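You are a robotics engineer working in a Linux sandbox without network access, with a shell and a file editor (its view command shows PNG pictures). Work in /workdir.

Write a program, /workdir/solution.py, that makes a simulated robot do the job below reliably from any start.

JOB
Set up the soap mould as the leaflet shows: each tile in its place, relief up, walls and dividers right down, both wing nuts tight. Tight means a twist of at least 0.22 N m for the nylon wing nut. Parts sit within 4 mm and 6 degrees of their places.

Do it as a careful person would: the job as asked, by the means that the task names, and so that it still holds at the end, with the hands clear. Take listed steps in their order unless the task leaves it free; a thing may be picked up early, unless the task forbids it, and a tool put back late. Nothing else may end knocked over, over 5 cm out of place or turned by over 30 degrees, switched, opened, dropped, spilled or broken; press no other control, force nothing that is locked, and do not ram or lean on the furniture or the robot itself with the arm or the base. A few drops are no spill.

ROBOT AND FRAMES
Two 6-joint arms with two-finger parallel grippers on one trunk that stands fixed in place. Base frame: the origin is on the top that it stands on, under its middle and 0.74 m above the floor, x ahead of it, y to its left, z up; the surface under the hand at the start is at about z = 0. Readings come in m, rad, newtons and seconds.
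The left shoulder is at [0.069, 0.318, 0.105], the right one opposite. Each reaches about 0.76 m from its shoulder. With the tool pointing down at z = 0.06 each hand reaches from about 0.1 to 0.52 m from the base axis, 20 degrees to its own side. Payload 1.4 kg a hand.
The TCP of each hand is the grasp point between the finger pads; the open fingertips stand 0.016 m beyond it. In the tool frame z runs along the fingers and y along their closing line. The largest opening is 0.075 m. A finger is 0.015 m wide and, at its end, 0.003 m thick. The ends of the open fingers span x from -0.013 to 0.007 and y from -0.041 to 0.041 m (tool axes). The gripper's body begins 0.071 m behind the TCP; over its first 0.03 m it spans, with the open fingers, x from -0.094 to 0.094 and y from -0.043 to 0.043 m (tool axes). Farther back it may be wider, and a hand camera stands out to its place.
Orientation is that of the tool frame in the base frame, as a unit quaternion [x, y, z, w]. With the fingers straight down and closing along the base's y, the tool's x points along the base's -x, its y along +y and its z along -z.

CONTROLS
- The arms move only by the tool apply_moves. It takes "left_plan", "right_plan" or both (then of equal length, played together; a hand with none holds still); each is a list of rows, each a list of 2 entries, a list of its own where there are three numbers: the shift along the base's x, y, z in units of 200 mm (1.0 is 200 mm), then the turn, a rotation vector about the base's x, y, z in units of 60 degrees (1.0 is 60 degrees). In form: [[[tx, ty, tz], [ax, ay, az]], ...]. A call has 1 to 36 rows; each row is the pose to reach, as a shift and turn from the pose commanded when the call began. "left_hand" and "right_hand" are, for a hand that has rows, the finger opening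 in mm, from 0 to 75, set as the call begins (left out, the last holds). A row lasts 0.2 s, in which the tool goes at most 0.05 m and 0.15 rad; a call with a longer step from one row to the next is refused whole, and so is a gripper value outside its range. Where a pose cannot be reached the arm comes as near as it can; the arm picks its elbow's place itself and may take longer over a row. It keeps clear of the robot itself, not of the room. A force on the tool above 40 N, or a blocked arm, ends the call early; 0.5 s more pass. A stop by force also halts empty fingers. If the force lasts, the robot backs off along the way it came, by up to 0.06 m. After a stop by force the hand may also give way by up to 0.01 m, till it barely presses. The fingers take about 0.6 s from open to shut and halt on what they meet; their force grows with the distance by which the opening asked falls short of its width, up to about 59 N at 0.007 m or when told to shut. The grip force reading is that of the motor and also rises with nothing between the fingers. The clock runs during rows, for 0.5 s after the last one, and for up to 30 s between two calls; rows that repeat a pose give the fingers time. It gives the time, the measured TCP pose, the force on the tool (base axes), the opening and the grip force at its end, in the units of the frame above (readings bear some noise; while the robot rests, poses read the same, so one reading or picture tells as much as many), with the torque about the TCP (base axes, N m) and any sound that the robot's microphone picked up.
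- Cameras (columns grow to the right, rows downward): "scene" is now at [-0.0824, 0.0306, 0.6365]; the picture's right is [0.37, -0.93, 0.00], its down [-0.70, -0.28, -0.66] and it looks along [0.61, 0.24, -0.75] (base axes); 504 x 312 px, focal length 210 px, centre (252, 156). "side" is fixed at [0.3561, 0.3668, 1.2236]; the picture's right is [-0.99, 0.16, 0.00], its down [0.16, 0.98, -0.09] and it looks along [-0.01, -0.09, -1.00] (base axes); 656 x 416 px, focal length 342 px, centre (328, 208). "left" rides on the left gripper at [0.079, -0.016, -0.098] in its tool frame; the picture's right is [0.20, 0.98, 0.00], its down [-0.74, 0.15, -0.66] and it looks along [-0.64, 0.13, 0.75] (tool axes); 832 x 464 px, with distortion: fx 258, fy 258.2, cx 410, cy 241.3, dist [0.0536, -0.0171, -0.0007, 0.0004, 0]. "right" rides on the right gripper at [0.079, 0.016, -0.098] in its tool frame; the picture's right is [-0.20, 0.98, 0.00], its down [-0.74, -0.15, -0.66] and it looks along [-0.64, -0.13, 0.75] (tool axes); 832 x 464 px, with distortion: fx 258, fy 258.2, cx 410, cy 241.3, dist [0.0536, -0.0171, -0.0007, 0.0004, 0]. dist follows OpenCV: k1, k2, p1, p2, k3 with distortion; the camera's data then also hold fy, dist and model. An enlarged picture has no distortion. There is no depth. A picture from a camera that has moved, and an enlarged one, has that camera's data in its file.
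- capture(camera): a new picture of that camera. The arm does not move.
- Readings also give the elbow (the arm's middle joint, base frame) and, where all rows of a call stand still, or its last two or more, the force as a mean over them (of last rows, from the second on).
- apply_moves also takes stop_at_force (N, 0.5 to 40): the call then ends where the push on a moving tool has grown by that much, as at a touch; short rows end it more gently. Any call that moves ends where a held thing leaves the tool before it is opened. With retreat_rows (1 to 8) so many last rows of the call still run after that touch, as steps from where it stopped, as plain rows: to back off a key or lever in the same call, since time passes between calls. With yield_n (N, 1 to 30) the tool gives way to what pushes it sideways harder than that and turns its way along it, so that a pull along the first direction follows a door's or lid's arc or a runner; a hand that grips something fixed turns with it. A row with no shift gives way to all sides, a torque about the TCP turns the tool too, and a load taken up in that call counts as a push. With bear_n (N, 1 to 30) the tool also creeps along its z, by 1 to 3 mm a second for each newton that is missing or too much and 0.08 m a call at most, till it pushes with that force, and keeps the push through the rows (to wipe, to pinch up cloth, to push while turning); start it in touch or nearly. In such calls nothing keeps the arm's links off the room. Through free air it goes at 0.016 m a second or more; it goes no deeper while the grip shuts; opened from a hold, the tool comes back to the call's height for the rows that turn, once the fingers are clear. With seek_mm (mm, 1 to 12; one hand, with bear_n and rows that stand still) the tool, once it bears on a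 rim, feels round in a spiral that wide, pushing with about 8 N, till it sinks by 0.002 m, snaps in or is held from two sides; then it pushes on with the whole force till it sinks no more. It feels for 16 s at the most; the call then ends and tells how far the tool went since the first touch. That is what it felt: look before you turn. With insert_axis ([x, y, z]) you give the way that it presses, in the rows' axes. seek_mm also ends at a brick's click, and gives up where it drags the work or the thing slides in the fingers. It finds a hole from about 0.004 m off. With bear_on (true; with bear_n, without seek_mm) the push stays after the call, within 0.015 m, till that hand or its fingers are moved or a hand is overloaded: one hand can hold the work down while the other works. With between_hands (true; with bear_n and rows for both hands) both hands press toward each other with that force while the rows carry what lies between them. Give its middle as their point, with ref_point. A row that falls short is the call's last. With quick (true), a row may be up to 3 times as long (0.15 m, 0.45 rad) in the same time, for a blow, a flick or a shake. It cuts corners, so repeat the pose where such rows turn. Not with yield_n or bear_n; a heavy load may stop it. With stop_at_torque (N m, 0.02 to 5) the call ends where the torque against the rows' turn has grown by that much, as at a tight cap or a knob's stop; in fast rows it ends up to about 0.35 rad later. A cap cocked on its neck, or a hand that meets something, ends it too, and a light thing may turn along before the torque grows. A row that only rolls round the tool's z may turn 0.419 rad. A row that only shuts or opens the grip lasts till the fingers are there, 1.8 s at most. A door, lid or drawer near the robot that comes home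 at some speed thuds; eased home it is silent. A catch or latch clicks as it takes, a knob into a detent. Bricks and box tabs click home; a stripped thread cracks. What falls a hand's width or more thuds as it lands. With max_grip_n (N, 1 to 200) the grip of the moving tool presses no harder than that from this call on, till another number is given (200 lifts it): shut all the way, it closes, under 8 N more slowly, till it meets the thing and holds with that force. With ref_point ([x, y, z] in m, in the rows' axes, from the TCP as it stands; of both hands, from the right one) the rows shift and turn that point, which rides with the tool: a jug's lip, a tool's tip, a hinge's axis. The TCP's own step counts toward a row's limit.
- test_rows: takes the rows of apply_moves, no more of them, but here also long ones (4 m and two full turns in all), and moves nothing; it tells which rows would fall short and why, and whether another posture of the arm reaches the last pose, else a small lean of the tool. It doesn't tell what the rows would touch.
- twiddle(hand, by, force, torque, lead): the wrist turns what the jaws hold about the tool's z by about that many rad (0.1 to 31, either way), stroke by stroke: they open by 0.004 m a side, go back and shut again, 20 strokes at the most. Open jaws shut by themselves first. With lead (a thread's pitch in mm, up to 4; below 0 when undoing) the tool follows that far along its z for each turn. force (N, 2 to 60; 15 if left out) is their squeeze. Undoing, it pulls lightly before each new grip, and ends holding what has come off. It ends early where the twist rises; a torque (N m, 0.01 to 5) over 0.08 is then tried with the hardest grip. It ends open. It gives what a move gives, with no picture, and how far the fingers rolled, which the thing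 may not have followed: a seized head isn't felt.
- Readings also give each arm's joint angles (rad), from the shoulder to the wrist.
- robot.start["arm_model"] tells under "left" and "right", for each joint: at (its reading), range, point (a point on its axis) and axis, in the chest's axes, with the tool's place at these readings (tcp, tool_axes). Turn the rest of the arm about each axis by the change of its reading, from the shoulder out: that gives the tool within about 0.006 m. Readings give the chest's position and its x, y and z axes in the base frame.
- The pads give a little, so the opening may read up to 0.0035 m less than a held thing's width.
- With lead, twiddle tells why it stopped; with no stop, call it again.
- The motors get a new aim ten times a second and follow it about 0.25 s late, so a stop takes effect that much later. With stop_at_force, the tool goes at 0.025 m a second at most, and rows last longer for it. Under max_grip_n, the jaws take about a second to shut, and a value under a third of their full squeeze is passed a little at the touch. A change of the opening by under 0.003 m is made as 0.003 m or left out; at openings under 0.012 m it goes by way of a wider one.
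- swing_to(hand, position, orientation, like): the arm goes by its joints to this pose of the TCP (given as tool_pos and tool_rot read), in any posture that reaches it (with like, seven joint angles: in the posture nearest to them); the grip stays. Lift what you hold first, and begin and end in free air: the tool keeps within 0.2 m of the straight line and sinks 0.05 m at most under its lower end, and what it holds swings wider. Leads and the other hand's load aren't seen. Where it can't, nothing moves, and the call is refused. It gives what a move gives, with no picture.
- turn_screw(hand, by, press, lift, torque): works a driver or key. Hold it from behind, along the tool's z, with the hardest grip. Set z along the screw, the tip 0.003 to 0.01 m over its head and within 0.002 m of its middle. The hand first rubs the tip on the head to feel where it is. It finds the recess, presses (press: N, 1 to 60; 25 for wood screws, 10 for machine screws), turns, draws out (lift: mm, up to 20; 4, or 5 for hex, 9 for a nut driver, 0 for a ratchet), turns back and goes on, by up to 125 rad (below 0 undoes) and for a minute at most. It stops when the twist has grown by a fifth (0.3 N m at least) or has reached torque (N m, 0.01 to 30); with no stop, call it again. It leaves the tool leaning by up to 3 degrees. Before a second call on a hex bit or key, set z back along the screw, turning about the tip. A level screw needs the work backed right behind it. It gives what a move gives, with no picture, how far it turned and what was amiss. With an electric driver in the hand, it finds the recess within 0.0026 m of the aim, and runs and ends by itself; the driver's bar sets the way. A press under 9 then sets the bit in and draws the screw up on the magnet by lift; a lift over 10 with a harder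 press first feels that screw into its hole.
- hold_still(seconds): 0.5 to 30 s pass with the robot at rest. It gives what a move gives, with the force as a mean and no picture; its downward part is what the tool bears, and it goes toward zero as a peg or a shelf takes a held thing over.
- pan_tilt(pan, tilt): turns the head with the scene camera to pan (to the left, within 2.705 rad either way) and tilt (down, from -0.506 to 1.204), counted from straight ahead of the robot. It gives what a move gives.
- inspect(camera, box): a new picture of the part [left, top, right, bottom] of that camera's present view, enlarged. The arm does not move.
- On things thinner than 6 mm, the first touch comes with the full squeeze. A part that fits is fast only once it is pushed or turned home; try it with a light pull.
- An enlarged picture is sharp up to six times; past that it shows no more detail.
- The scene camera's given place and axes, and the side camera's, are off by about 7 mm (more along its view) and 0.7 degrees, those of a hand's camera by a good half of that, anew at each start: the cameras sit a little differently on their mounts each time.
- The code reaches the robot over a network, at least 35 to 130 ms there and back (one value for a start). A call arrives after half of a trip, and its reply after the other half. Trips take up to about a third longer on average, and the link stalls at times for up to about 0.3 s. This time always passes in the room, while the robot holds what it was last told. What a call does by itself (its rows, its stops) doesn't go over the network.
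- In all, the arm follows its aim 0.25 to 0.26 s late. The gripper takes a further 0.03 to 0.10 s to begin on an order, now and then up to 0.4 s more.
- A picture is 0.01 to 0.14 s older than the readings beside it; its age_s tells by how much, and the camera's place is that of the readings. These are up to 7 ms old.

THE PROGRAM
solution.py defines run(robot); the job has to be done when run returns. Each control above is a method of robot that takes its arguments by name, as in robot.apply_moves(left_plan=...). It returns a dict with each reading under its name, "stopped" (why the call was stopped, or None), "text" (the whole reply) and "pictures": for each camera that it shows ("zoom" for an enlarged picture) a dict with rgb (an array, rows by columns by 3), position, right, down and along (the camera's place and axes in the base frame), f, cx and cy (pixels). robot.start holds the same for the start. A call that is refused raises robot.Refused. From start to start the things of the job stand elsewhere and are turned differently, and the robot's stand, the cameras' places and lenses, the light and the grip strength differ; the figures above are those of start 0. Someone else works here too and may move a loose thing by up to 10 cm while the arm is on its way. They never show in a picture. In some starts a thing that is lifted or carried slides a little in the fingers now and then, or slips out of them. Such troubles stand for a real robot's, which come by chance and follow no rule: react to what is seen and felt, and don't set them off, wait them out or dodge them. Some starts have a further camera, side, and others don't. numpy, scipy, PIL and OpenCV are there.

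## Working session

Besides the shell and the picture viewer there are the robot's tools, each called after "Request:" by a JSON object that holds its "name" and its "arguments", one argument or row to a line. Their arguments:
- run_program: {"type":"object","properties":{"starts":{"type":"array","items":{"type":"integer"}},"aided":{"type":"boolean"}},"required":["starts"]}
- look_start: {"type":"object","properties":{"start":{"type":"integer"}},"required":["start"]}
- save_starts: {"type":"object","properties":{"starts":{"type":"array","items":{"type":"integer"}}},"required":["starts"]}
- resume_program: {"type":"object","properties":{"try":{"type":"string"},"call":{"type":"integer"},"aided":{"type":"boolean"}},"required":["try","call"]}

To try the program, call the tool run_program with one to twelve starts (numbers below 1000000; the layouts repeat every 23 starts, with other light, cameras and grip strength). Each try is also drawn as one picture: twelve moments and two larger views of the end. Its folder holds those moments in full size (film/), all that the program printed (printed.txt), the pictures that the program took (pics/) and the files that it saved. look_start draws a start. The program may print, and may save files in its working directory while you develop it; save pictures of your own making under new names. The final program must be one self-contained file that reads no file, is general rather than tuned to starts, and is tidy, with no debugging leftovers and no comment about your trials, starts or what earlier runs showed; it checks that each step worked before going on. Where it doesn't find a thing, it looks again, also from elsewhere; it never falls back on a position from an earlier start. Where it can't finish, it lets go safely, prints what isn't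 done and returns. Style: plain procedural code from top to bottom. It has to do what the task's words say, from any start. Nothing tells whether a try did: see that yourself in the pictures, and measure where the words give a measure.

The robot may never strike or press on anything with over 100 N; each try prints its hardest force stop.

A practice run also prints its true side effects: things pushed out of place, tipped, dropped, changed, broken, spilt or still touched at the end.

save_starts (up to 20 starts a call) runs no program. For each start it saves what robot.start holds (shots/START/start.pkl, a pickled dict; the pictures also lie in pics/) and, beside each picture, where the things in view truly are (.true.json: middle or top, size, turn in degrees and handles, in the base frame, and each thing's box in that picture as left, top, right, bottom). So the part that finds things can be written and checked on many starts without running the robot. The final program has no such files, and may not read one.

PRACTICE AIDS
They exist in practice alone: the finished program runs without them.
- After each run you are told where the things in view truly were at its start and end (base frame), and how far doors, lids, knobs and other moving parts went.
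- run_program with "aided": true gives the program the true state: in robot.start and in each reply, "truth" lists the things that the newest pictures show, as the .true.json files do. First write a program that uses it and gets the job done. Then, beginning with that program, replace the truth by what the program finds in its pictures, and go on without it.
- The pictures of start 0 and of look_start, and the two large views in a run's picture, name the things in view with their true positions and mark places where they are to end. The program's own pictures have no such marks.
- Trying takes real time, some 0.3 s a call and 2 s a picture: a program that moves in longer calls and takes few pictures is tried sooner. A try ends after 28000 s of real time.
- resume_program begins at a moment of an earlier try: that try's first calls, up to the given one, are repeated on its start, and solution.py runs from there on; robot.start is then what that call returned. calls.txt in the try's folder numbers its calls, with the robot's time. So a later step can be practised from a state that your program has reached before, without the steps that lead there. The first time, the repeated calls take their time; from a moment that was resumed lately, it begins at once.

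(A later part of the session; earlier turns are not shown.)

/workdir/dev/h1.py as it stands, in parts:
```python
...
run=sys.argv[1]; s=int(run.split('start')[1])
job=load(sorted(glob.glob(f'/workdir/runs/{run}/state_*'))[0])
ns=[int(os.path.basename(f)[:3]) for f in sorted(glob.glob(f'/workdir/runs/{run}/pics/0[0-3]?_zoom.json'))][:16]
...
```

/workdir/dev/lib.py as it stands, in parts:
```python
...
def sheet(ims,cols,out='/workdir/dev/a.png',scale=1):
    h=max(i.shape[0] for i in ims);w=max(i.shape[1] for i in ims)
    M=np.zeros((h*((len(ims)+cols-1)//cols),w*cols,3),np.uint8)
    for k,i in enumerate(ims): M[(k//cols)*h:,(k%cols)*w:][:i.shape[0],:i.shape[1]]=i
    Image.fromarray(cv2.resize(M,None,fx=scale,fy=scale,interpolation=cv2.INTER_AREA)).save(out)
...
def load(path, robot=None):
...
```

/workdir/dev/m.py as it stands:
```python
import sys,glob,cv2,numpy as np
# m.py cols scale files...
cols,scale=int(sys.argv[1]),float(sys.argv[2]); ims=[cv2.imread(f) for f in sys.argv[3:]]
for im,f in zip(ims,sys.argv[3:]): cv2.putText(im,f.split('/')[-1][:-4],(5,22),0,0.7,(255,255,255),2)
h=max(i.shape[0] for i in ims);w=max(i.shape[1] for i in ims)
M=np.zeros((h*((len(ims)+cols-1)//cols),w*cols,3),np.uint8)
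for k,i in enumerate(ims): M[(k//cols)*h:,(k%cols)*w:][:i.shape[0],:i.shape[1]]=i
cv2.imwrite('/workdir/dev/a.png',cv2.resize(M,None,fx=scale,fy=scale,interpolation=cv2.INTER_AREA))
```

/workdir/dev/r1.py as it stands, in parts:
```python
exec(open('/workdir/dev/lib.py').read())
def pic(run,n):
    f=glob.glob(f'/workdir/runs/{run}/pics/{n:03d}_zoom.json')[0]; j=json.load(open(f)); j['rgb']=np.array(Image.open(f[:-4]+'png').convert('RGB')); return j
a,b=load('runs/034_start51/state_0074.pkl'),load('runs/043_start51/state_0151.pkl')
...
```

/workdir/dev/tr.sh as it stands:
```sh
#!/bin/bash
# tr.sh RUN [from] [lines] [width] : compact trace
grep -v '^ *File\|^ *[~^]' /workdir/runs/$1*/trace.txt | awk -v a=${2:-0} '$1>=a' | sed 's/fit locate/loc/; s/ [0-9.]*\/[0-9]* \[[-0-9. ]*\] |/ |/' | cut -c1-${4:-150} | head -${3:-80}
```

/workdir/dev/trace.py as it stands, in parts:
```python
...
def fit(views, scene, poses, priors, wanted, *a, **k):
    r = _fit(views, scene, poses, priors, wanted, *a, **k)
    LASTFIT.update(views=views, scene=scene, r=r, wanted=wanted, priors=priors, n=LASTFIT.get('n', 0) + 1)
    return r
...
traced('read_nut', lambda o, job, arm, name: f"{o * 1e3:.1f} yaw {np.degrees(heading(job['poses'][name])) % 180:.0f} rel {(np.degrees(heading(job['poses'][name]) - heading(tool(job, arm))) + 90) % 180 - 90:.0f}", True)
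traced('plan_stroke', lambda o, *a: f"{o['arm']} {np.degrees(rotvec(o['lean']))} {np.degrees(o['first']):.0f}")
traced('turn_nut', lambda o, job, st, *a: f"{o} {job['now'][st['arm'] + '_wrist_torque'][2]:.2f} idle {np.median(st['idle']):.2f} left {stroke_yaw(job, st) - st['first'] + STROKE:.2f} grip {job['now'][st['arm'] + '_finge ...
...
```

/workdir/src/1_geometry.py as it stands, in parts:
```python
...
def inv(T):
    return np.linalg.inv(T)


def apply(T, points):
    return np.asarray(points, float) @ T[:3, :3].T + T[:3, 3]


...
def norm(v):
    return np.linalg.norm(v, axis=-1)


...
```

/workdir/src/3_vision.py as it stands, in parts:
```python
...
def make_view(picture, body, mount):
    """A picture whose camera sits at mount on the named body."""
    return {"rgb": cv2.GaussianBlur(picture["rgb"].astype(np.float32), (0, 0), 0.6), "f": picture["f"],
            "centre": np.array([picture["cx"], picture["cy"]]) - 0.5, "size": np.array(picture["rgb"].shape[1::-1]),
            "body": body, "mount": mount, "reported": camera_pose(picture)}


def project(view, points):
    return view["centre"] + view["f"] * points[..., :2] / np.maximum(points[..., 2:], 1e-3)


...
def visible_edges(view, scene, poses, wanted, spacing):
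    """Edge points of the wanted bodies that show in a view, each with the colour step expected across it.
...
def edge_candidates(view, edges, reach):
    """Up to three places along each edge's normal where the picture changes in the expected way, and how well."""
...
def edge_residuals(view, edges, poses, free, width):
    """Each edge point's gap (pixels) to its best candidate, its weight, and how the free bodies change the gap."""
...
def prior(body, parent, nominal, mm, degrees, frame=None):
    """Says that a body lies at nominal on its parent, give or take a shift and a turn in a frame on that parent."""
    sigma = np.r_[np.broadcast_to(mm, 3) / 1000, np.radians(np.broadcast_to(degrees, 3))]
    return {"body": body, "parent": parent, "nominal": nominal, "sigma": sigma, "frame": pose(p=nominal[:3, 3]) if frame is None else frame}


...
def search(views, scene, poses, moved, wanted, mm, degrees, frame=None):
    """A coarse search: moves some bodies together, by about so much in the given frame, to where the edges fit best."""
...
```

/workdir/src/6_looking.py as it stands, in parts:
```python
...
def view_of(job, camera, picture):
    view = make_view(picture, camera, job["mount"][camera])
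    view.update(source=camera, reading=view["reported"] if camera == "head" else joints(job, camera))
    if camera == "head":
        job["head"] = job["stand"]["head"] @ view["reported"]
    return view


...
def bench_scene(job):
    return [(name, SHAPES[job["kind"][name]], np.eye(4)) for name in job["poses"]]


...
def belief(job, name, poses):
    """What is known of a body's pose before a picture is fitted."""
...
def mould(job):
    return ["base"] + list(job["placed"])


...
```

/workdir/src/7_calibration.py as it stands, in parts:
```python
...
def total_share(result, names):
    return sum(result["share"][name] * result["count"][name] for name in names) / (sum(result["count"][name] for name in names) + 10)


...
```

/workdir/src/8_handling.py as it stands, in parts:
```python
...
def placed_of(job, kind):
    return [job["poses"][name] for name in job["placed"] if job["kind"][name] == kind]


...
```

```bash
cd /workdir; cat > dev/n1.py <<'E'
exec(open('/workdir/dev/lib.py').read())
import re
def pic(run,n):
    f=f'/workdir/runs/{run}/pics/{n:03d}_zoom.json'; j=json.load(open(f)); j['rgb']=np.array(Image.open(f[:-4]+'png').convert('RGB')); return j
ims=[]
for run in ('044_start70','044_start72','044_start76','044_start81','044_start88'):
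    L=open(f'runs/{run}/trace.txt').read().split('\n')
    job=load(sorted(glob.glob(f'runs/{run}/state_*'))[-1])
    calls=[int(L[i+k].split()[0]) for i,l in enumerate(L) if 'turn_nut True' in l for k in range(1,4) if 'fit read_nut' in L[i+k]]
    arms=[l.split()[2] for l in L if 'plan_stroke' in l]
    for n,arm in zip(calls,arms):
        p=pic(run,n); v=make_view(p,'cam',np.eye(4)); cam=job['stand'][arm]@v['reported']
        name=min(('nut 1','nut 2'),key=lambda k:abs(project(v,apply(inv(cam),job['poses'][k][:3,3]))-v['size']/2).sum())
        others=[k for k in mould(job) if 'nut' not in k]; scene=bench_scene(job)
        for mm in (4,8,12):
            poses=search([v],scene,dict(job['poses'],cam=cam),['cam'],set(others),mm,1.0,job['poses'][name])
            r=fit([v],scene,poses,[prior('cam',None,poses['cam'],5,1.5)]+[belief(job,o,poses) for o in others[1:]],set(others))
            if total_share(r,others)>0.65: break
        poses=r['poses']; cl=min(placed_of(job,'cleat'),key=lambda T:norm(T[:3,3]-poses[name][:3,3]))
        r2=fit([v],scene,poses,[belief(job,name,poses)],{name},(4,3),2.0); poses=r2['poses']
        e=visible_edges(v,scene,poses,{name},1.5); e['at'],e['quality']=edge_candidates(v,e,5); gap,w,_=edge_residuals(v,e,poses,[],5)
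        c=project(v,apply(inv(poses['cam'])@poses[name],[0,0,0.008])); out=np.sign(((e['uv']-c)*e['across']).sum(1)); dist=apply(inv(poses['cam']),poses[name][:3,3])[2]
        mm=-gap*out*dist/v['f']*1e3; rad=norm(e['point'][:,:2])*1e3; z=e['point'][:,2]*1e3
        sel={'hub':(rad>7)&(rad<7.6)&(np.abs(e['point'][:,1])>.0025),'bore':rad<4,'wing':rad>8}
        print(run,n,f"{total_share(r,others):.2f} {r2['share'][name]:.2f} z {(inv(poses['base'])@poses[name])[2,3]*1e3-82:.1f} d {dist*1e3:.0f}",{k:(round(float(np.median(mm[s&(w>.1)])),2),int((s&(w>.1)).sum()),int(s.sum())) for k,s in sel.items()})
        im=p['rgb'].copy(); c=c.astype(int); S=3; crop=cv2.resize(np.pad(im,((100,100),(100,100),(0,0)))[c[1]+20:c[1]+180,c[0]:c[0]+200],None,fx=S,fy=S,interpolation=cv2.INTER_CUBIC)
        crop=(255*(crop/255.)**0.7).astype(np.uint8)
        for u in e['uv']: cv2.circle(crop,tuple(((u-c+[100,80]+.5)*S).astype(int)),1,(0,255,255),-1)
        ims.append(crop)
sheet(ims[:6],3)
E
python dev/n1.py
```

```text
Traceback (most recent call last):
  File "/workdir/dev/n1.py", line 12, in <module>
    p=pic(run,n); v=make_view(p,'cam',np.eye(4)); cam=job['stand'][arm]@v['reported']
  File "/workdir/dev/n1.py", line 4, in pic
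    f=f'/workdir/runs/{run}/pics/{n:03d}_zoom.json'; j=json.load(open(f)); j['rgb']=np.array(Image.open(f[:-4]+'png').convert('RGB')); return j
                                                                 ~~~~^^^
FileNotFoundError: [Errno 2] No such file or directory: '/workdir/runs/044_start70/pics/623_zoom.json'
```

```bash
cd /workdir; grep -c inspect runs/044_start70/calls.txt; ls runs/044_start70/pics/*zoom.json | wc -l; cat >> dev/lib.py <<'E'

def pic(run,n):
    calls=[int(l.split()[0]) for l in open(f'/workdir/runs/{run}/calls.txt') if 'inspect' in l]
    files=sorted(glob.glob(f'/workdir/runs/{run}/pics/*_zoom.json'),key=lambda f:int(os.path.basename(f).split('_')[0]))
    f=files[calls.index(n)-len(calls)]; j=json.load(open(f)); j['rgb']=np.array(Image.open(f[:-4]+'png').convert('RGB')); return j
E
sed -i '3,4d' dev/n1.py; python dev/n1.py
```

```text
220
220
044_start70 623 0.79 0.64 z 0.4 d 145 {'hub': (0.12, 31, 36), 'bore': (0.15, 1, 17), 'wing': (-0.23, 78, 79)}
044_start70 766 0.63 0.54 z 0.4 d 138 {'hub': (0.08, 31, 38), 'bore': (nan, 0, 17), 'wing': (-0.16, 60, 74)}
044_start72 803 0.71 0.65 z -0.2 d 143 {'hub': (0.09, 45, 45), 'bore': (-0.37, 3, 16), 'wing': (-0.23, 69, 72)}
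044_start72 981 0.67 0.59 z 0.1 d 136 {'hub': (0.09, 34, 46), 'bore': (0.17, 1, 17), 'wing': (-0.06, 72, 76)}
044_start76 682 0.80 0.43 z 0.1 d 147 {'hub': (0.28, 21, 34), 'bore': (-0.14, 5, 15), 'wing': (-0.07, 58, 78)}
044_start76 921 0.64 0.55 z 0.2 d 152 {'hub': (0.16, 31, 42), 'bore': (0.23, 1, 18), 'wing': (-0.12, 59, 78)}
044_start81 724 0.70 0.66 z 0.2 d 145 {'hub': (0.22, 48, 49), 'bore': (nan, 0, 17), 'wing': (-0.16, 61, 70)}
044_start81 914 0.71 0.76 z -0.0 d 147 {'hub': (0.09, 41, 41), 'bore': (0.16, 1, 16), 'wing': (-0.15, 70, 72)}
044_start88 747 0.76 0.67 z 0.1 d 140 {'hub': (0.15, 45, 47), 'bore': (0.28, 1, 17), 'wing': (-0.17, 66, 68)}
044_start88 880 0.83 0.53 z 0.5 d 139 {'hub': (0.28, 36, 54), 'bore': (-0.01, 1, 18), 'wing': (-0.13, 50, 61)}
numpy/_core/fromnumeric.py:3860: RuntimeWarning: Mean of empty slice.
  return _methods._mean(a, axis=axis, dtype=dtype,
numpy/_core/_methods.py:144: RuntimeWarning: invalid value encountered in scalar divide
  ret = ret.dtype.type(ret / rcount)
```

View /workdir/dev/a.png

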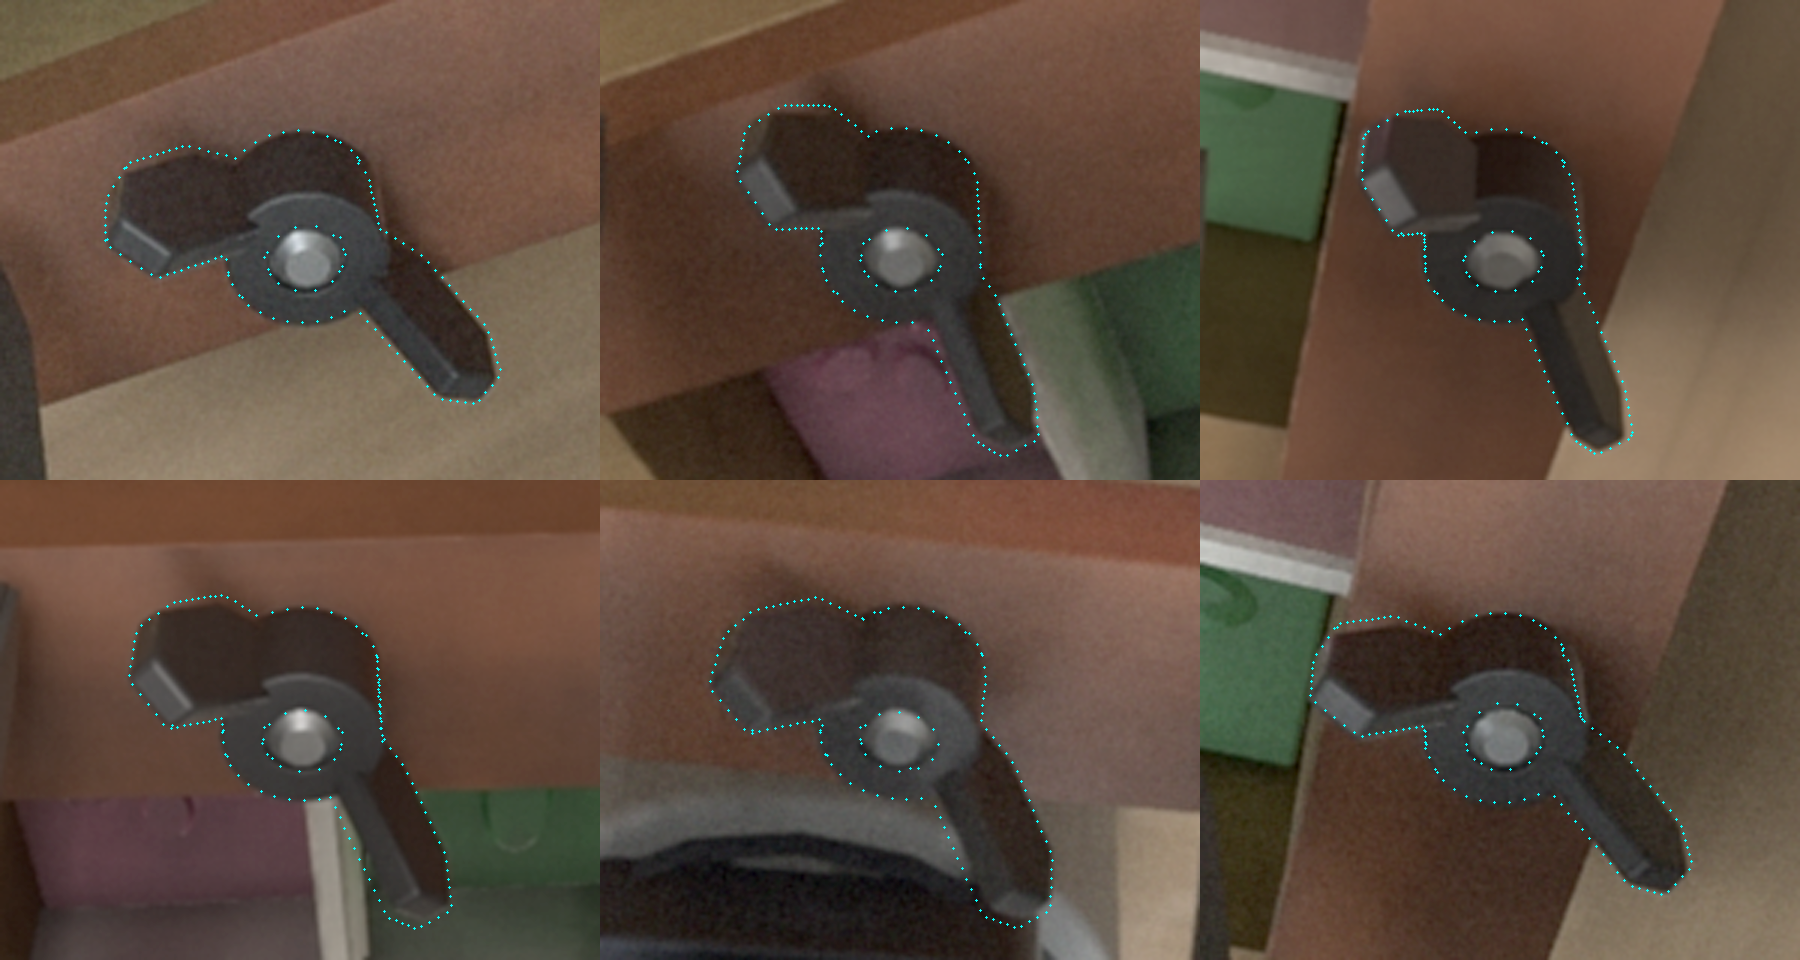

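```bash
cd /workdir; for s in 70 72 88; do grep -B3 -A9 'sight SETBACK' runs/044_start$s/trace.txt | grep 'plan_move\|fit sight\|survey' | cut -c1-120; done; echo; dev/tr.sh 044_start76 318 14 200; echo; grep -A38 'plan_move block' runs/044_start81/trace.txt | grep 'plan\|misfit' | head -12; grep 'misfit wall' runs/044_start81/trace.txt
```

```text
444 plan_move cleat 1 left g6 seat cost 1.9 [152 7 58]
446 fit sight x3 left 0.49/221 [0. 0. -1.6 0. -0.1 0. ] | cleat 1 0.51/221 [0.1 -0.4 0. 0. 0. -0.2]
459 survey 2 views cleat 1:0.92[216 453 0]
354 plan_move block 1 left g493 seat cost 1.4 [387 158 17]
356 fit sight x3 left 0.00/169 [0. 0. 0. 0. 0. 0.] | block 1 0.00/169 [0. 0. 0. 0. 0. 0.]
369 survey 2 views block 1:0.82[186 21 0]
568 plan_move cleat 2 left g430 bench cost 5.7 [280 359 0]
571 fit sight x3 left 0.56/168 [0. 0. 0.5 0. 0. 0. ] | cleat 2 0.60/168 [0. -1.1 0. 0. 0. 0. ]
597 survey 4 views cleat 2:0.75[487 685 0]
408 plan_move short divider 1 right g117 hand cost 19.1 [472 -78 98]
411 fit sight x3 right 0.23/128 [0.1 0. 0.4 0. 0. 0. ] | short divider 1 0.25/128 [-3.9 -1.3 -0.4 -0.8 -2.5 -1.8]
437 survey 4 views short divider 1:0.81[466 561 5] short divider 2:0.81[325 566 5]
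542 plan_move cleat 2 left gNone rough cost 2.3 [385 439 0]
544 fit sight x3 left 0.41/168 [0. 0. 0.6 0. 0. 0. ] | cleat 2 0.44/168 [0.1 0.2 0. 0. 0. 0.1]
570 survey 4 views cleat 2:0.78[473 682 0]

319 line_up [-0.1 0.3 0. 0.1 0.3 -0.2] F[1 -1 0] lag[-1 -1 -2]
321 set_jaws right 0.0 -> 29.6 56.0 at [230.3 -373.3 41.4] F[0 -1 2] lag[-1 0 -2]
325 loc x2 right | block 1 0.70/226 [0.2 -0.1 -1.1 0.3 0.2 0.2]
325 misfit block [4.8 96.3] [1.8 -3.5 96.2 0. -0.5 -1.1]
326 line_up [-0.2 0.2 0.4 -0.5 0.2 0. ] F[1 0 0] lag[0 3 -1]
327 lower [0.4 0. -3.9 -0.7 0.6 0.1] z 124.4 F[2 1 0] lag[-1 3 3]
327 misfit block [0.6 66.9] [-0.1 -0.6 66.1 -0.7 0.6 0.1]
328 lower [-0.1 0.4 -4.1 -0.6 0.4 0. ] z 98.2 F[3 3 1] lag[0 2 7]
328 misfit block [0.5 40.6] [-0.5 0. 39.9 -0.6 0.4 0. ]
329 lower [0. -0.3 6.4 -0.2 0.1 0.1] z 71.7 F[2 1 5] lag[0 3 0]
331 loc x5 right | block 1 0.46/197 [0. -0.4 0.1 0.3 0. 0. ]
331 locate SETBACK the block or the mould is not where it should be
331 !!!! the block or the mould is not where it should be
331 ==== take_stock t=526 real=473 placed=8 428MB

313 plan_move block 1 right g1000 seat cost 1.2 [106 -4 17]
325 misfit block [4.2 93. ] [-3.4 0.2 91.8 1.3 0.4 -0.8]
327 misfit block [1. 69.6] [0.8 0.3 69.5 0. -0.1 -0.1]
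330 misfit block [1.2 50.6] [1. 0.7 50.3 -0.2 -0.3 0. ]
334 misfit block [2.2 51.8] [0.6 0.5 51. -0.8 0.3 1. ]
341 misfit block [1.4 50.5] [0.7 -0.9 50. -0.4 0.3 -0.2]
345 misfit block [1.4 50.3] [-0.3 -1. 49.7 -0.7 0.2 -0.4]
352 misfit block [1.1 51.2] [0.2 0.4 50. 1.3 -0.2 -0.5]
356 misfit block [1.5 50.7] [-0.2 0.3 48.9 2. -0.1 -0.3]
360 misfit block [1.5 43.4] [-1.3 -0.5 43.4 0. 0. -0.1]
363 misfit block [0.5 7.2] [0.3 -0.2 6.8 -0.5 0. 0.1]
364 misfit block [0.3 1. ] [-0.1 0.1 0.9 -0.1 -0.1 0. ]
244 misfit wall [4.7 32.4] [2.8 2.9 31.4 0.2 -0.4 -0.3]
253 misfit wall [2.5 11.1] [-1. -2.2 10.8 -1. -0.1 -0.1]
258 misfit wall [6.3 12.3] [-0.5 -4.6 11.1 -2. -0.4 -0.7]
268 misfit wall [1.4 -0.5] [1.2 -0.3 -1.8 0.3 -0.5 0.1]
280 misfit wall [1.2 0. ] [0. -0.7 -0.5 -0.2 -0.2 0.2]
292 misfit wall [3.5 27.4] [1.8 -2.8 25.4 -1.3 -0.8 0.1]
307 misfit wall [0.6 0. ] [0.4 0.3 -0.9 0. -0.4 -0.1]
313 misfit wall [0.6 -0.3] [0.4 -0.5 -0.4 0.1 -0.1 0. ]
```

```bash
cd /workdir; python dev/m.py 2 1 runs/044_start70/fit_0446_sight.jpg runs/044_start72/fit_0571_sight.jpg runs/044_start88/fit_0544_sight.jpg runs/044_start88/fit_0411_sight.jpg; cp dev/a.png dev/b.png; python dev/m.py 1 1 runs/044_start76/fit_0331_locate.jpg
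```

```text
(no output)
```

View /workdir/dev/b.png

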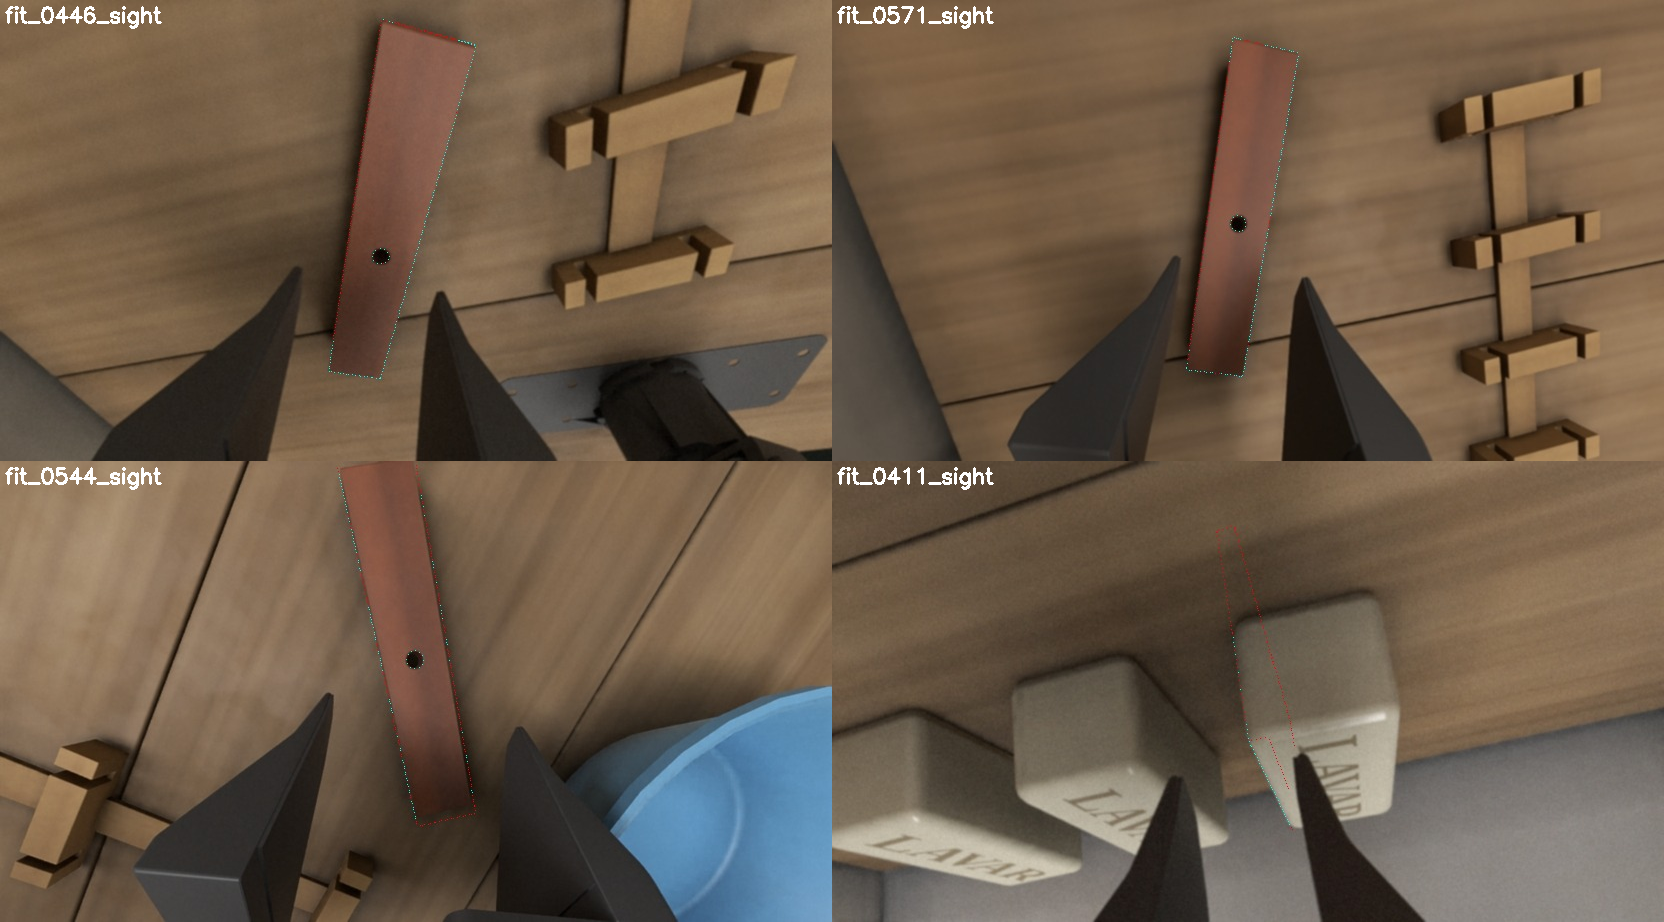

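View /workdir/dev/a.png

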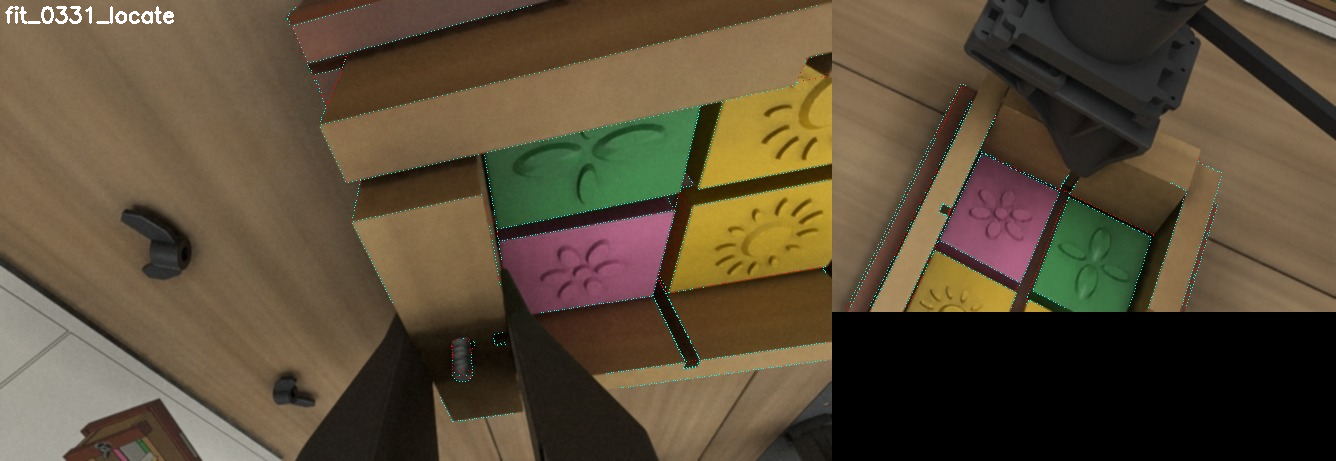

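```bash
cd /workdir; ls; wc -l src/*; cat dev/build.sh; cat src/1_geometry* src/2_shapes*
```

```text
dev
pics
runs
shots
solution.py
src
start0
   153 src/1_geometry.py
   180 src/2_shapes.py
   250 src/3_vision.py
   475 src/4_planning.py
   174 src/5_motion.py
   351 src/6_looking.py
   116 src/7_calibration.py
   129 src/7z_fallen.py
   267 src/8_handling.py
   125 src/9_nuts.py
   192 src/9z_job.py
  2412 total
#!/bin/bash
# build.sh [final | "STATE.pkl STATE.pkl ..." [extra.py]]
cd /workdir
if [ "$1" = final ]; then cat src/[0-9]*.py > solution.py
else (cat src/[0-9]*.py; echo "RESUME = '$1'.split()"; cat dev/trace.py $2) > solution.py; fi
python -c "import ast;ast.parse(open('/workdir/solution.py').read())" && wc -l solution.py
"""Sets up the soap mould: tiles, side walls, end blocks, dividers, cleats and wing nuts, in the leaflet's order.

Parts are found by fitting their edges to the camera pictures. Part sizes are written in mm, all else is in m and rad.
"""
import cv2
import numpy as np
from scipy.optimize import least_squares
from scipy.spatial import ConvexHull
from scipy.spatial.transform import Rotation


# ---------------------------------------------------------------- poses

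def rot(vector):
    return Rotation.from_rotvec(np.array(vector, float)).as_matrix()


def rotvec(R):
    return Rotation.from_matrix(np.array(R)).as_rotvec()


def about(axis, angle):
    angle, i, j = np.asarray(angle, float), (axis + 1) % 3, (axis + 2) % 3
    R = np.zeros(angle.shape + (3, 3))
    R[..., axis, axis] = 1
    R[..., i, i] = R[..., j, j] = np.cos(angle)
    R[..., j, i], R[..., i, j] = np.sin(angle), -np.sin(angle)
    return R


def rx(angle):
    return about(0, angle)


def ry(angle):
    return about(1, angle)


def rz(angle):
    return about(2, angle)


def pose(R=np.eye(3), p=(0, 0, 0)):
    p = np.asarray(p, float)
    T = np.zeros(np.broadcast_shapes(R.shape[:-2], p.shape[:-1]) + (4, 4))
    T[..., :3, :3], T[..., :3, 3], T[..., 3, 3] = R, p, 1
    return T


def shift(x, y, z):
    return pose(p=(x, y, z))


def inv(T):
    return np.linalg.inv(T)


def apply(T, points):
    return np.asarray(points, float) @ T[:3, :3].T + T[:3, 3]


def nudged(T, d):
    return pose(rot(d[3:]) @ T[:3, :3], T[:3, 3] + d[:3])


def offset(A, B):
    """The shift and turn that take pose B to pose A."""
    return np.r_[A[:3, 3] - B[:3, 3], rotvec(A[:3, :3] @ B[:3, :3].T)]


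def turned(T, R, centre):
    return pose(R, centre - R @ centre) @ T


def heading(T):
    return np.arctan2(T[1, 0], T[0, 0])


def norm(v):
    return np.linalg.norm(v, axis=-1)


# ---------------------------------------------------------------- the arms

SIDE = {"left": 1.0, "right": -1.0}
ARMS = list(SIDE)
DOWN = np.diag([-1.0, 1.0, -1.0])
Q_LOW = np.array([-2.583, -1.536, 0.035, -1.536, 0.035, -2.059])
Q_HIGH = np.array([3.019, 2.059, 3.054, 1.536, 3.107, 2.059])
Q_REST = np.array([-0.2, -0.6, 1.4, 0.9, np.pi / 2, 0.0])
SHOULDER, UPPER, FORE, FORE_BEND, WRIST = 0.1048, 0.264, np.hypot(0.245, 0.06), np.arctan2(0.06, 0.245), 0.074
TCP_FROM_WRIST = np.array([0.044, 0.0, 0.1662])


def other_arm(arm):
    return ARMS[1 - ARMS.index(arm)]


def arm_foot(arm):
    return np.array([0.06, 0.3 * SIDE[arm], 0.0])


def forward(arm, q):
    """Tool poses for joint angles (the last axis of q)."""
    q, s = np.moveaxis(np.asarray(q, float), -1, 0), -SIDE[arm]
    a1, a2, a3 = q[1], q[1] + q[2] - FORE_BEND, q[1] + q[2] + q[3]
    r = 0.02 + UPPER * np.sin(a1) + FORE * np.sin(a2) + WRIST * np.sin(a3)
    z = SHOULDER + UPPER * np.cos(a1) + FORE * np.cos(a2) + WRIST * np.cos(a3)
    R = rz(s * q[0]) @ ry(a3 - np.pi) @ rx(-s * (q[4] - np.pi / 2)) @ rz(-s * q[5]) @ DOWN
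    return pose(R, arm_foot(arm) + np.stack([r * np.cos(q[0]), s * r * np.sin(q[0]), z], -1) + R @ TCP_FROM_WRIST)


def links(arm, q):
    """The frames of the upper arm, the forearm and the wrist, each at the link's inner end with z along it."""
    upper = pose(rz(-SIDE[arm] * q[..., 0]), arm_foot(arm)) @ pose(ry(q[..., 1]), (0.02, 0, SHOULDER))
    fore = upper @ pose(ry(q[..., 2] - FORE_BEND), (0, 0, UPPER))
    return upper, fore, fore @ pose(ry(q[..., 3] + FORE_BEND), (0, 0, FORE))


def inverse(arm, T):
    """Elbow-up joint angles for tool poses, and how far (rad) each stays inside the arm's reach."""
    s = -SIDE[arm]
    wrist = T[..., :3, 3] - T[..., :3, :3] @ TCP_FROM_WRIST - arm_foot(arm)
    yaw = np.arctan2(wrist[..., 1], wrist[..., 0])
    M = rz(-yaw) @ T[..., :3, :3] @ DOWN
    a3 = np.pi + np.arctan2(M[..., 0, 2], M[..., 2, 2])
    r = np.hypot(wrist[..., 0], wrist[..., 1]) - 0.02 - WRIST * np.sin(a3)
    z = wrist[..., 2] - SHOULDER - WRIST * np.cos(a3)
    cosine = (r * r + z * z - UPPER ** 2 - FORE ** 2) / (2 * UPPER * FORE)
    bend = np.arccos(np.clip(cosine, -1, 0.99))
    a1 = np.arctan2(r, z) - np.arctan2(FORE * np.sin(bend), UPPER + FORE * np.cos(bend))
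    q = np.stack([s * yaw, a1, bend + FORE_BEND, a3 - a1 - bend - FORE_BEND,
                  np.pi / 2 + s * np.arcsin(np.clip(M[..., 1, 2], -1, 1)), -s * np.arctan2(M[..., 1, 0], M[..., 1, 1])], -1)
    return q, np.minimum((0.97 - cosine) * 1.5, (r - 0.06) * 5)


def sag(q):
    """How far the joints give under the arm's own weight."""
    none = 0 * q[..., 0]
    return 0.008 * np.stack([none, np.sin(q[..., 1]), none, np.sin(q[..., 1:4].sum(-1)), np.cos(q[..., 4]), none], -1)


def joints_for(job, arm, T):
    """The joint readings that truly bring the tool to the poses T, and their least margin to a limit."""
    q, margin = inverse(arm, inv(job["stand"][arm]) @ T)
    q = q - sag(q) - job["joint_error"][arm]
    return q, np.minimum(margin, np.minimum(q - Q_LOW, Q_HIGH - q).min(-1))


def tool_for(job, arm, q):
    q = q + job["joint_error"][arm]
    return job["stand"][arm] @ forward(arm, q + sag(q))


# ---------------------------------------------------------------- shapes, made of convex solids

COLOURS = {"table": (150, 126, 95), "red": (150, 86, 66), "pine": (200, 163, 106), "white": (225, 228, 228),
           "pink": (228, 125, 175), "yellow": (235, 188, 45), "green": (62, 155, 80), "steel": (165, 168, 172),
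           "hole": (42, 30, 22), "black": (68, 67, 69), "room": (150, 150, 150), "unknown": (128, 128, 128)}
MATERIALS = list(COLOURS)
ALBEDO = np.array(list(COLOURS.values()), float)


def cuboid(x0, x1, y0, y1, z0, z1):
    return [(x, y, z) for x in (x0, x1) for y in (y0, y1) for z in (z0, z1)]


def bevelled(x0, x1, y0, y1, z0, z1):
    (x0, x1), (y0, y1) = sorted((x0, x1)), sorted((y0, y1))
    return cuboid(x0, x1, y0, y1, z0, z1 - 3) + cuboid(x0 + 1.5, x1 - 1.5, y0 + 1.5, y1 - 1.5, z1, z1)[::2]


def ring(x, z, radius, n=12):
    return [(x + radius * np.cos(a), radius * np.sin(a), z) for a in np.arange(n) * 2 * np.pi / n]


def bore(top, radius):
    return "hole", ring(0, top - 1, radius) + ring(0, top + 0.05, radius)


def shape(solids):
    """Packs (material, corners in mm) pairs into planes for ray casting, boxes and points along the edges."""
    planes, points, tangents = [], [], []
    for _, corners in solids:
        corners = np.array(corners, float) / 1000
        faces = ConvexHull(corners).equations
        faces = faces[np.unique(np.round(faces, 5) + 0.0, axis=0, return_index=True)[1]]
        on = (np.abs(corners @ faces[:, :3].T + faces[:, 3]) < 2e-6).astype(int)
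        for i, j in zip(*np.nonzero(np.triu(on @ on.T >= 2, 1))):
            n = max(int(norm(corners[j] - corners[i]) / 0.001), 1)
            points.append(corners[i] + (np.arange(n)[:, None] + 0.5) / n * (corners[j] - corners[i]))
            tangents.append(np.tile((corners[j] - corners[i]) / n, (n, 1)))
        planes.append(faces)
    boxes = np.array([[np.min(corners, 0), np.max(corners, 0)] for _, corners in solids]) / 1000
    return {"planes": planes, "material": [MATERIALS.index(m) for m, _ in solids], "points": np.vstack(points),
            "tangents": np.vstack(tangents), "boxes": boxes, "box": np.array([boxes[:, 0].min(0), boxes[:, 1].max(0)])}


FLOOR, CLEAT_TOP, STUD_TOP, STUD_X, GROOVE_X = 18, 82, 94, 122.8, 36.5


def base_solids():
    solids = [("red", cuboid(-152, 152, -78, 78, 6, FLOOR)), ("unknown", cuboid(-152, 152, -78, 78, 0, 6))]
    for k in (-1, 1):
        x = k * STUD_X
        solids += [("red", bevelled(-152, 152, k * 78, k * 66.3, FLOOR, FLOOR + 9)),
                   ("red", bevelled(k * 152, k * 140.6, -66.3, 66.3, FLOOR, FLOOR + 9)),
                   ("steel", ring(x, 79, 3) + ring(x, STUD_TOP - 1, 3) + ring(x, STUD_TOP, 2)),
                   ("unknown", ring(x, FLOOR, 3, 6) + ring(x, 79, 3, 6))]
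        solids += [("pine", bevelled(x - 22, x + 22, k * 16.5, k * 36.5, FLOOR, FLOOR + 6)) for x in (-73, 0, 73)]
    return solids


def between_grooves(half_length, half_groove):
    a, b = GROOVE_X - half_groove, GROOVE_X + half_groove
    return [(-half_length, -b), (-a, a), (b, half_length)]


def finger_solids(k):
    def section(z, back, thickness):
        return [(x, k * y, z) for x in (back, 7.5) for y in (0.3, thickness + 0.3)]
    return [section(16, -5, 2.8) + section(-12.7, -27.6, 7.8), section(-12.7, -27.6, 7.8) + section(-60, -48, 27.6)]


WING = [(6.5, 1.6), (13.2, 4.2), (19, 12.2), (19, 19.2), (14.3, 21), (6, 11.1)]
SHAPES = {
    "base": shape(base_solids()),
    "rack": shape([("pine", cuboid(x - 8, x + 8, a, b, 0, top)) for x in (-105, -35, 35, 105)
                   for a, b, top in ((-36, -26.6, 20.5), (-21.4, 21.4, 20.5), (26.6, 36, 20.5), (-36, 36, 5))]
                  + [("pine", cuboid(-105, 105, -10, 10, 0, 5))]),
    "leaf": shape([("green", cuboid(-33.5, 33.5, -23.5, 23.5, 0, 12.3))]),
    "sun": shape([("yellow", cuboid(-33.5, 33.5, -23.5, 23.5, 0, 12.3))]),
    "flower": shape([("pink", cuboid(-33.5, 33.5, -23.5, 23.5, 0, 12.3))]),
    "wall": shape([("pine", cuboid(-140, 140, -2, 7, 0, 50))]
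                  + [("pine", cuboid(a, b, -7, -2, 0, 50)) for a, b in between_grooves(140, 2.9)]
                  + [("hole", cuboid(x - 2.9, x + 2.9, -6.7, -2, 0.5, 49.5)) for x in (-GROOVE_X, GROOVE_X)]),
    "block": shape([("pine", cuboid(-10, 15, -51, 51, 0, 50)), bore(50, 3.75), ("hole", cuboid(-14.7, -10, -2.9, 2.9, 0.5, 49.5))]
                   + [("pine", cuboid(-15, -10, k * 2.9, k * 51, 0, 50)) for k in (-1, 1)]),
    "long divider": shape([("white", cuboid(-111.5, 111.5, -2, 2, 0, 25))]
                          + [("white", cuboid(a, b, -2, 2, 25, 50)) for a, b in between_grooves(111.5, 2.7)]),
    "short divider": shape([("white", cuboid(-55.5, 55.5, -2, 2, 25, 50))]
                           + [("white", cuboid(k * 2.7, k * 55.5, -2, 2, 0, 25)) for k in (-1, 1)]),
    "cleat": shape([("red", cuboid(-15, 15, -78, 78, 10, 24)), bore(24, 3.85)]
                   + [("red", cuboid(-15, 15, k * 68, k * 78, 0, 10)) for k in (-1, 1)]),
    "nut": shape([("black", ring(0, 0, 7.3, 16) + ring(0, 10.8, 7.3, 16)), bore(10.8, 3.7)]
                 + [("black", [(k * x, y, z) for x, z in WING for y in (-2, 2)]) for k in (-1, 1)]),
}
TILES, DIVIDERS = ("leaf", "sun", "flower"), ("long divider", "short divider")
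FINGERS = {k: shape(list(zip(("black", "unknown"), finger_solids(k)))) for k in (-1, 1)}
FINGER_MASKS = {k: shape([("unknown", [(x + np.sign(x) * 1.2, y + k * (1 if abs(y) > 1 else -1), z + 1.2) for x, y, z in corners])
                          for corners in finger_solids(k)]) for k in (-1, 1)}
HAND_MASK = shape([("unknown", cuboid(-82, 12, -68, 68, -110, -56)), ("unknown", cuboid(-88, 0, -45, 45, -270, -110)),
                   ("unknown", cuboid(60, 105, -38, 38, -125, -78)), ("unknown", cuboid(0, 65, -22, 22, -150, -105))])
LINK_MASK = shape([("unknown", cuboid(-58, 58, -48, 48, -45, 300))])
WRIST_MASK = shape([("unknown", cuboid(-92, 35, -36, 36, 35, 108))])


def place_on_base(x, y, z, yaw):
    return pose(rz(yaw), np.array([x, y, z]) / 1000)


# The leaflet's steps. Each lists (kind, pose on the base); the tile pattern looks the same from either long side.
# A nut is listed where it rests on its stud before the thread takes.
STEPS = [
    [(kind, place_on_base(k * x, k * 26.5, FLOOR, 0)) for k in (-1, 1) for x, kind in zip((-73, 0, 73), TILES)],
    [("wall", place_on_base(0, 59, FLOOR, 0)), ("wall", place_on_base(0, -59, FLOOR, np.pi))],
    [("block", place_on_base(STUD_X, 0, FLOOR, 0)), ("block", place_on_base(-STUD_X, 0, FLOOR, np.pi))],
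    [("long divider", place_on_base(0, 0, FLOOR, 0))],
    [("short divider", place_on_base(k * GROOVE_X, 0, FLOOR, np.pi / 2)) for k in (-1, 1)],
    [("cleat", place_on_base(k * STUD_X, 0, CLEAT_TOP - 24, 0)) for k in (-1, 1)],
    [("nut", place_on_base(k * STUD_X, 0, CLEAT_TOP + 6, 0)) for k in (-1, 1)],
]

# The heights over its seat at which a part meets an edge of the mould and may catch.
CATCHES = {**dict.fromkeys(TILES, (0.006,)), "wall": (0.013, 0.008), "block": (0.076, 0.05, 0.013), "long divider": (0.05, 0.013),
           "short divider": (0.05, 0.025, 0.013), "cleat": (0.026, 0.01), "nut": (0.006,)}
ENTRY = {kind: heights[0] for kind, heights in CATCHES.items()}


def middle(kind):
    return SHAPES[kind]["box"].mean(0)


def alike(kind):
    """The turns that leave a part looking the same."""
    half_turn = ry(np.pi) if kind == "wall" else rx(np.pi) if kind == "block" else rz(np.pi)
    return [np.eye(4), turned(np.eye(4), half_turn, middle(kind))]


def flipped(kind):
    """The half turn that leaves a part's outline as it is but brings its grooves, slots or relief to the other side."""
    return turned(np.eye(4), rz(np.pi) if kind in ("wall", "block") else rx(np.pi), middle(kind))


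def resting(kind, R, x=0.0, y=0.0):
    """The pose of a part that is turned by R and lies on the bench with its middle over x, y."""
    centre = R @ middle(kind)
    return pose(R, [x - centre[0], y - centre[1], -(SHAPES[kind]["points"] @ R[2]).min()])


def rest_turns(kind):
    """The ways in which a part can lie on the bench, the usual one first."""
    if kind == "nut":
        return [rx(np.pi / 2) @ rz(roll) for roll in (0.26, -0.26, 0)] + [np.eye(3)]
    over = {"wall": [rx(np.pi / 2), rx(-np.pi / 2)], "block": [ry(np.pi / 2), ry(-np.pi / 2)], "cleat": [ry(np.pi / 2), ry(np.pi)],
            "long divider": [rx(np.pi / 2)], "short divider": [rx(np.pi / 2)], "base": [], "rack": []}
    return [np.eye(3)] + over.get(kind, [rx(np.pi)])


def levelled(kind, T):
    """The nearest pose in which the part rests on the bench, and how far (m, at its ends) T is from that."""
    ups = np.array([(R @ turn[:3, :3])[2] for R in rest_turns(kind) for turn in alike(kind)])
    up = T[:3, :3] @ ups[np.argmax(ups @ T[2, :3])]
    flat = resting(kind, rot(np.cross(up, [0, 0, 1]) / np.sinc(np.arccos(min(up[2], 1)) / np.pi)) @ T[:3, :3], *apply(T, middle(kind))[:2])
    return flat, apart(kind, T, flat)


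def lies_flat(kind, T):
    return kind == "nut" and abs(T[2, 2]) < 0.5 and T[2, 3] < 0.0125


def corners_of(box):
    return np.array(cuboid(*box.T.ravel()))


def apart(kind, A, B):
    """The farthest that a corner of a part lies from where it would be in another pose."""
    corners = corners_of(SHAPES[kind]["box"])
    return norm(apply(A, corners) - apply(B, corners)).max()


def nearest_alike(kind, goal, T):
    return min((goal @ turn for turn in alike(kind)), key=lambda A: apart(kind, A, T))
```

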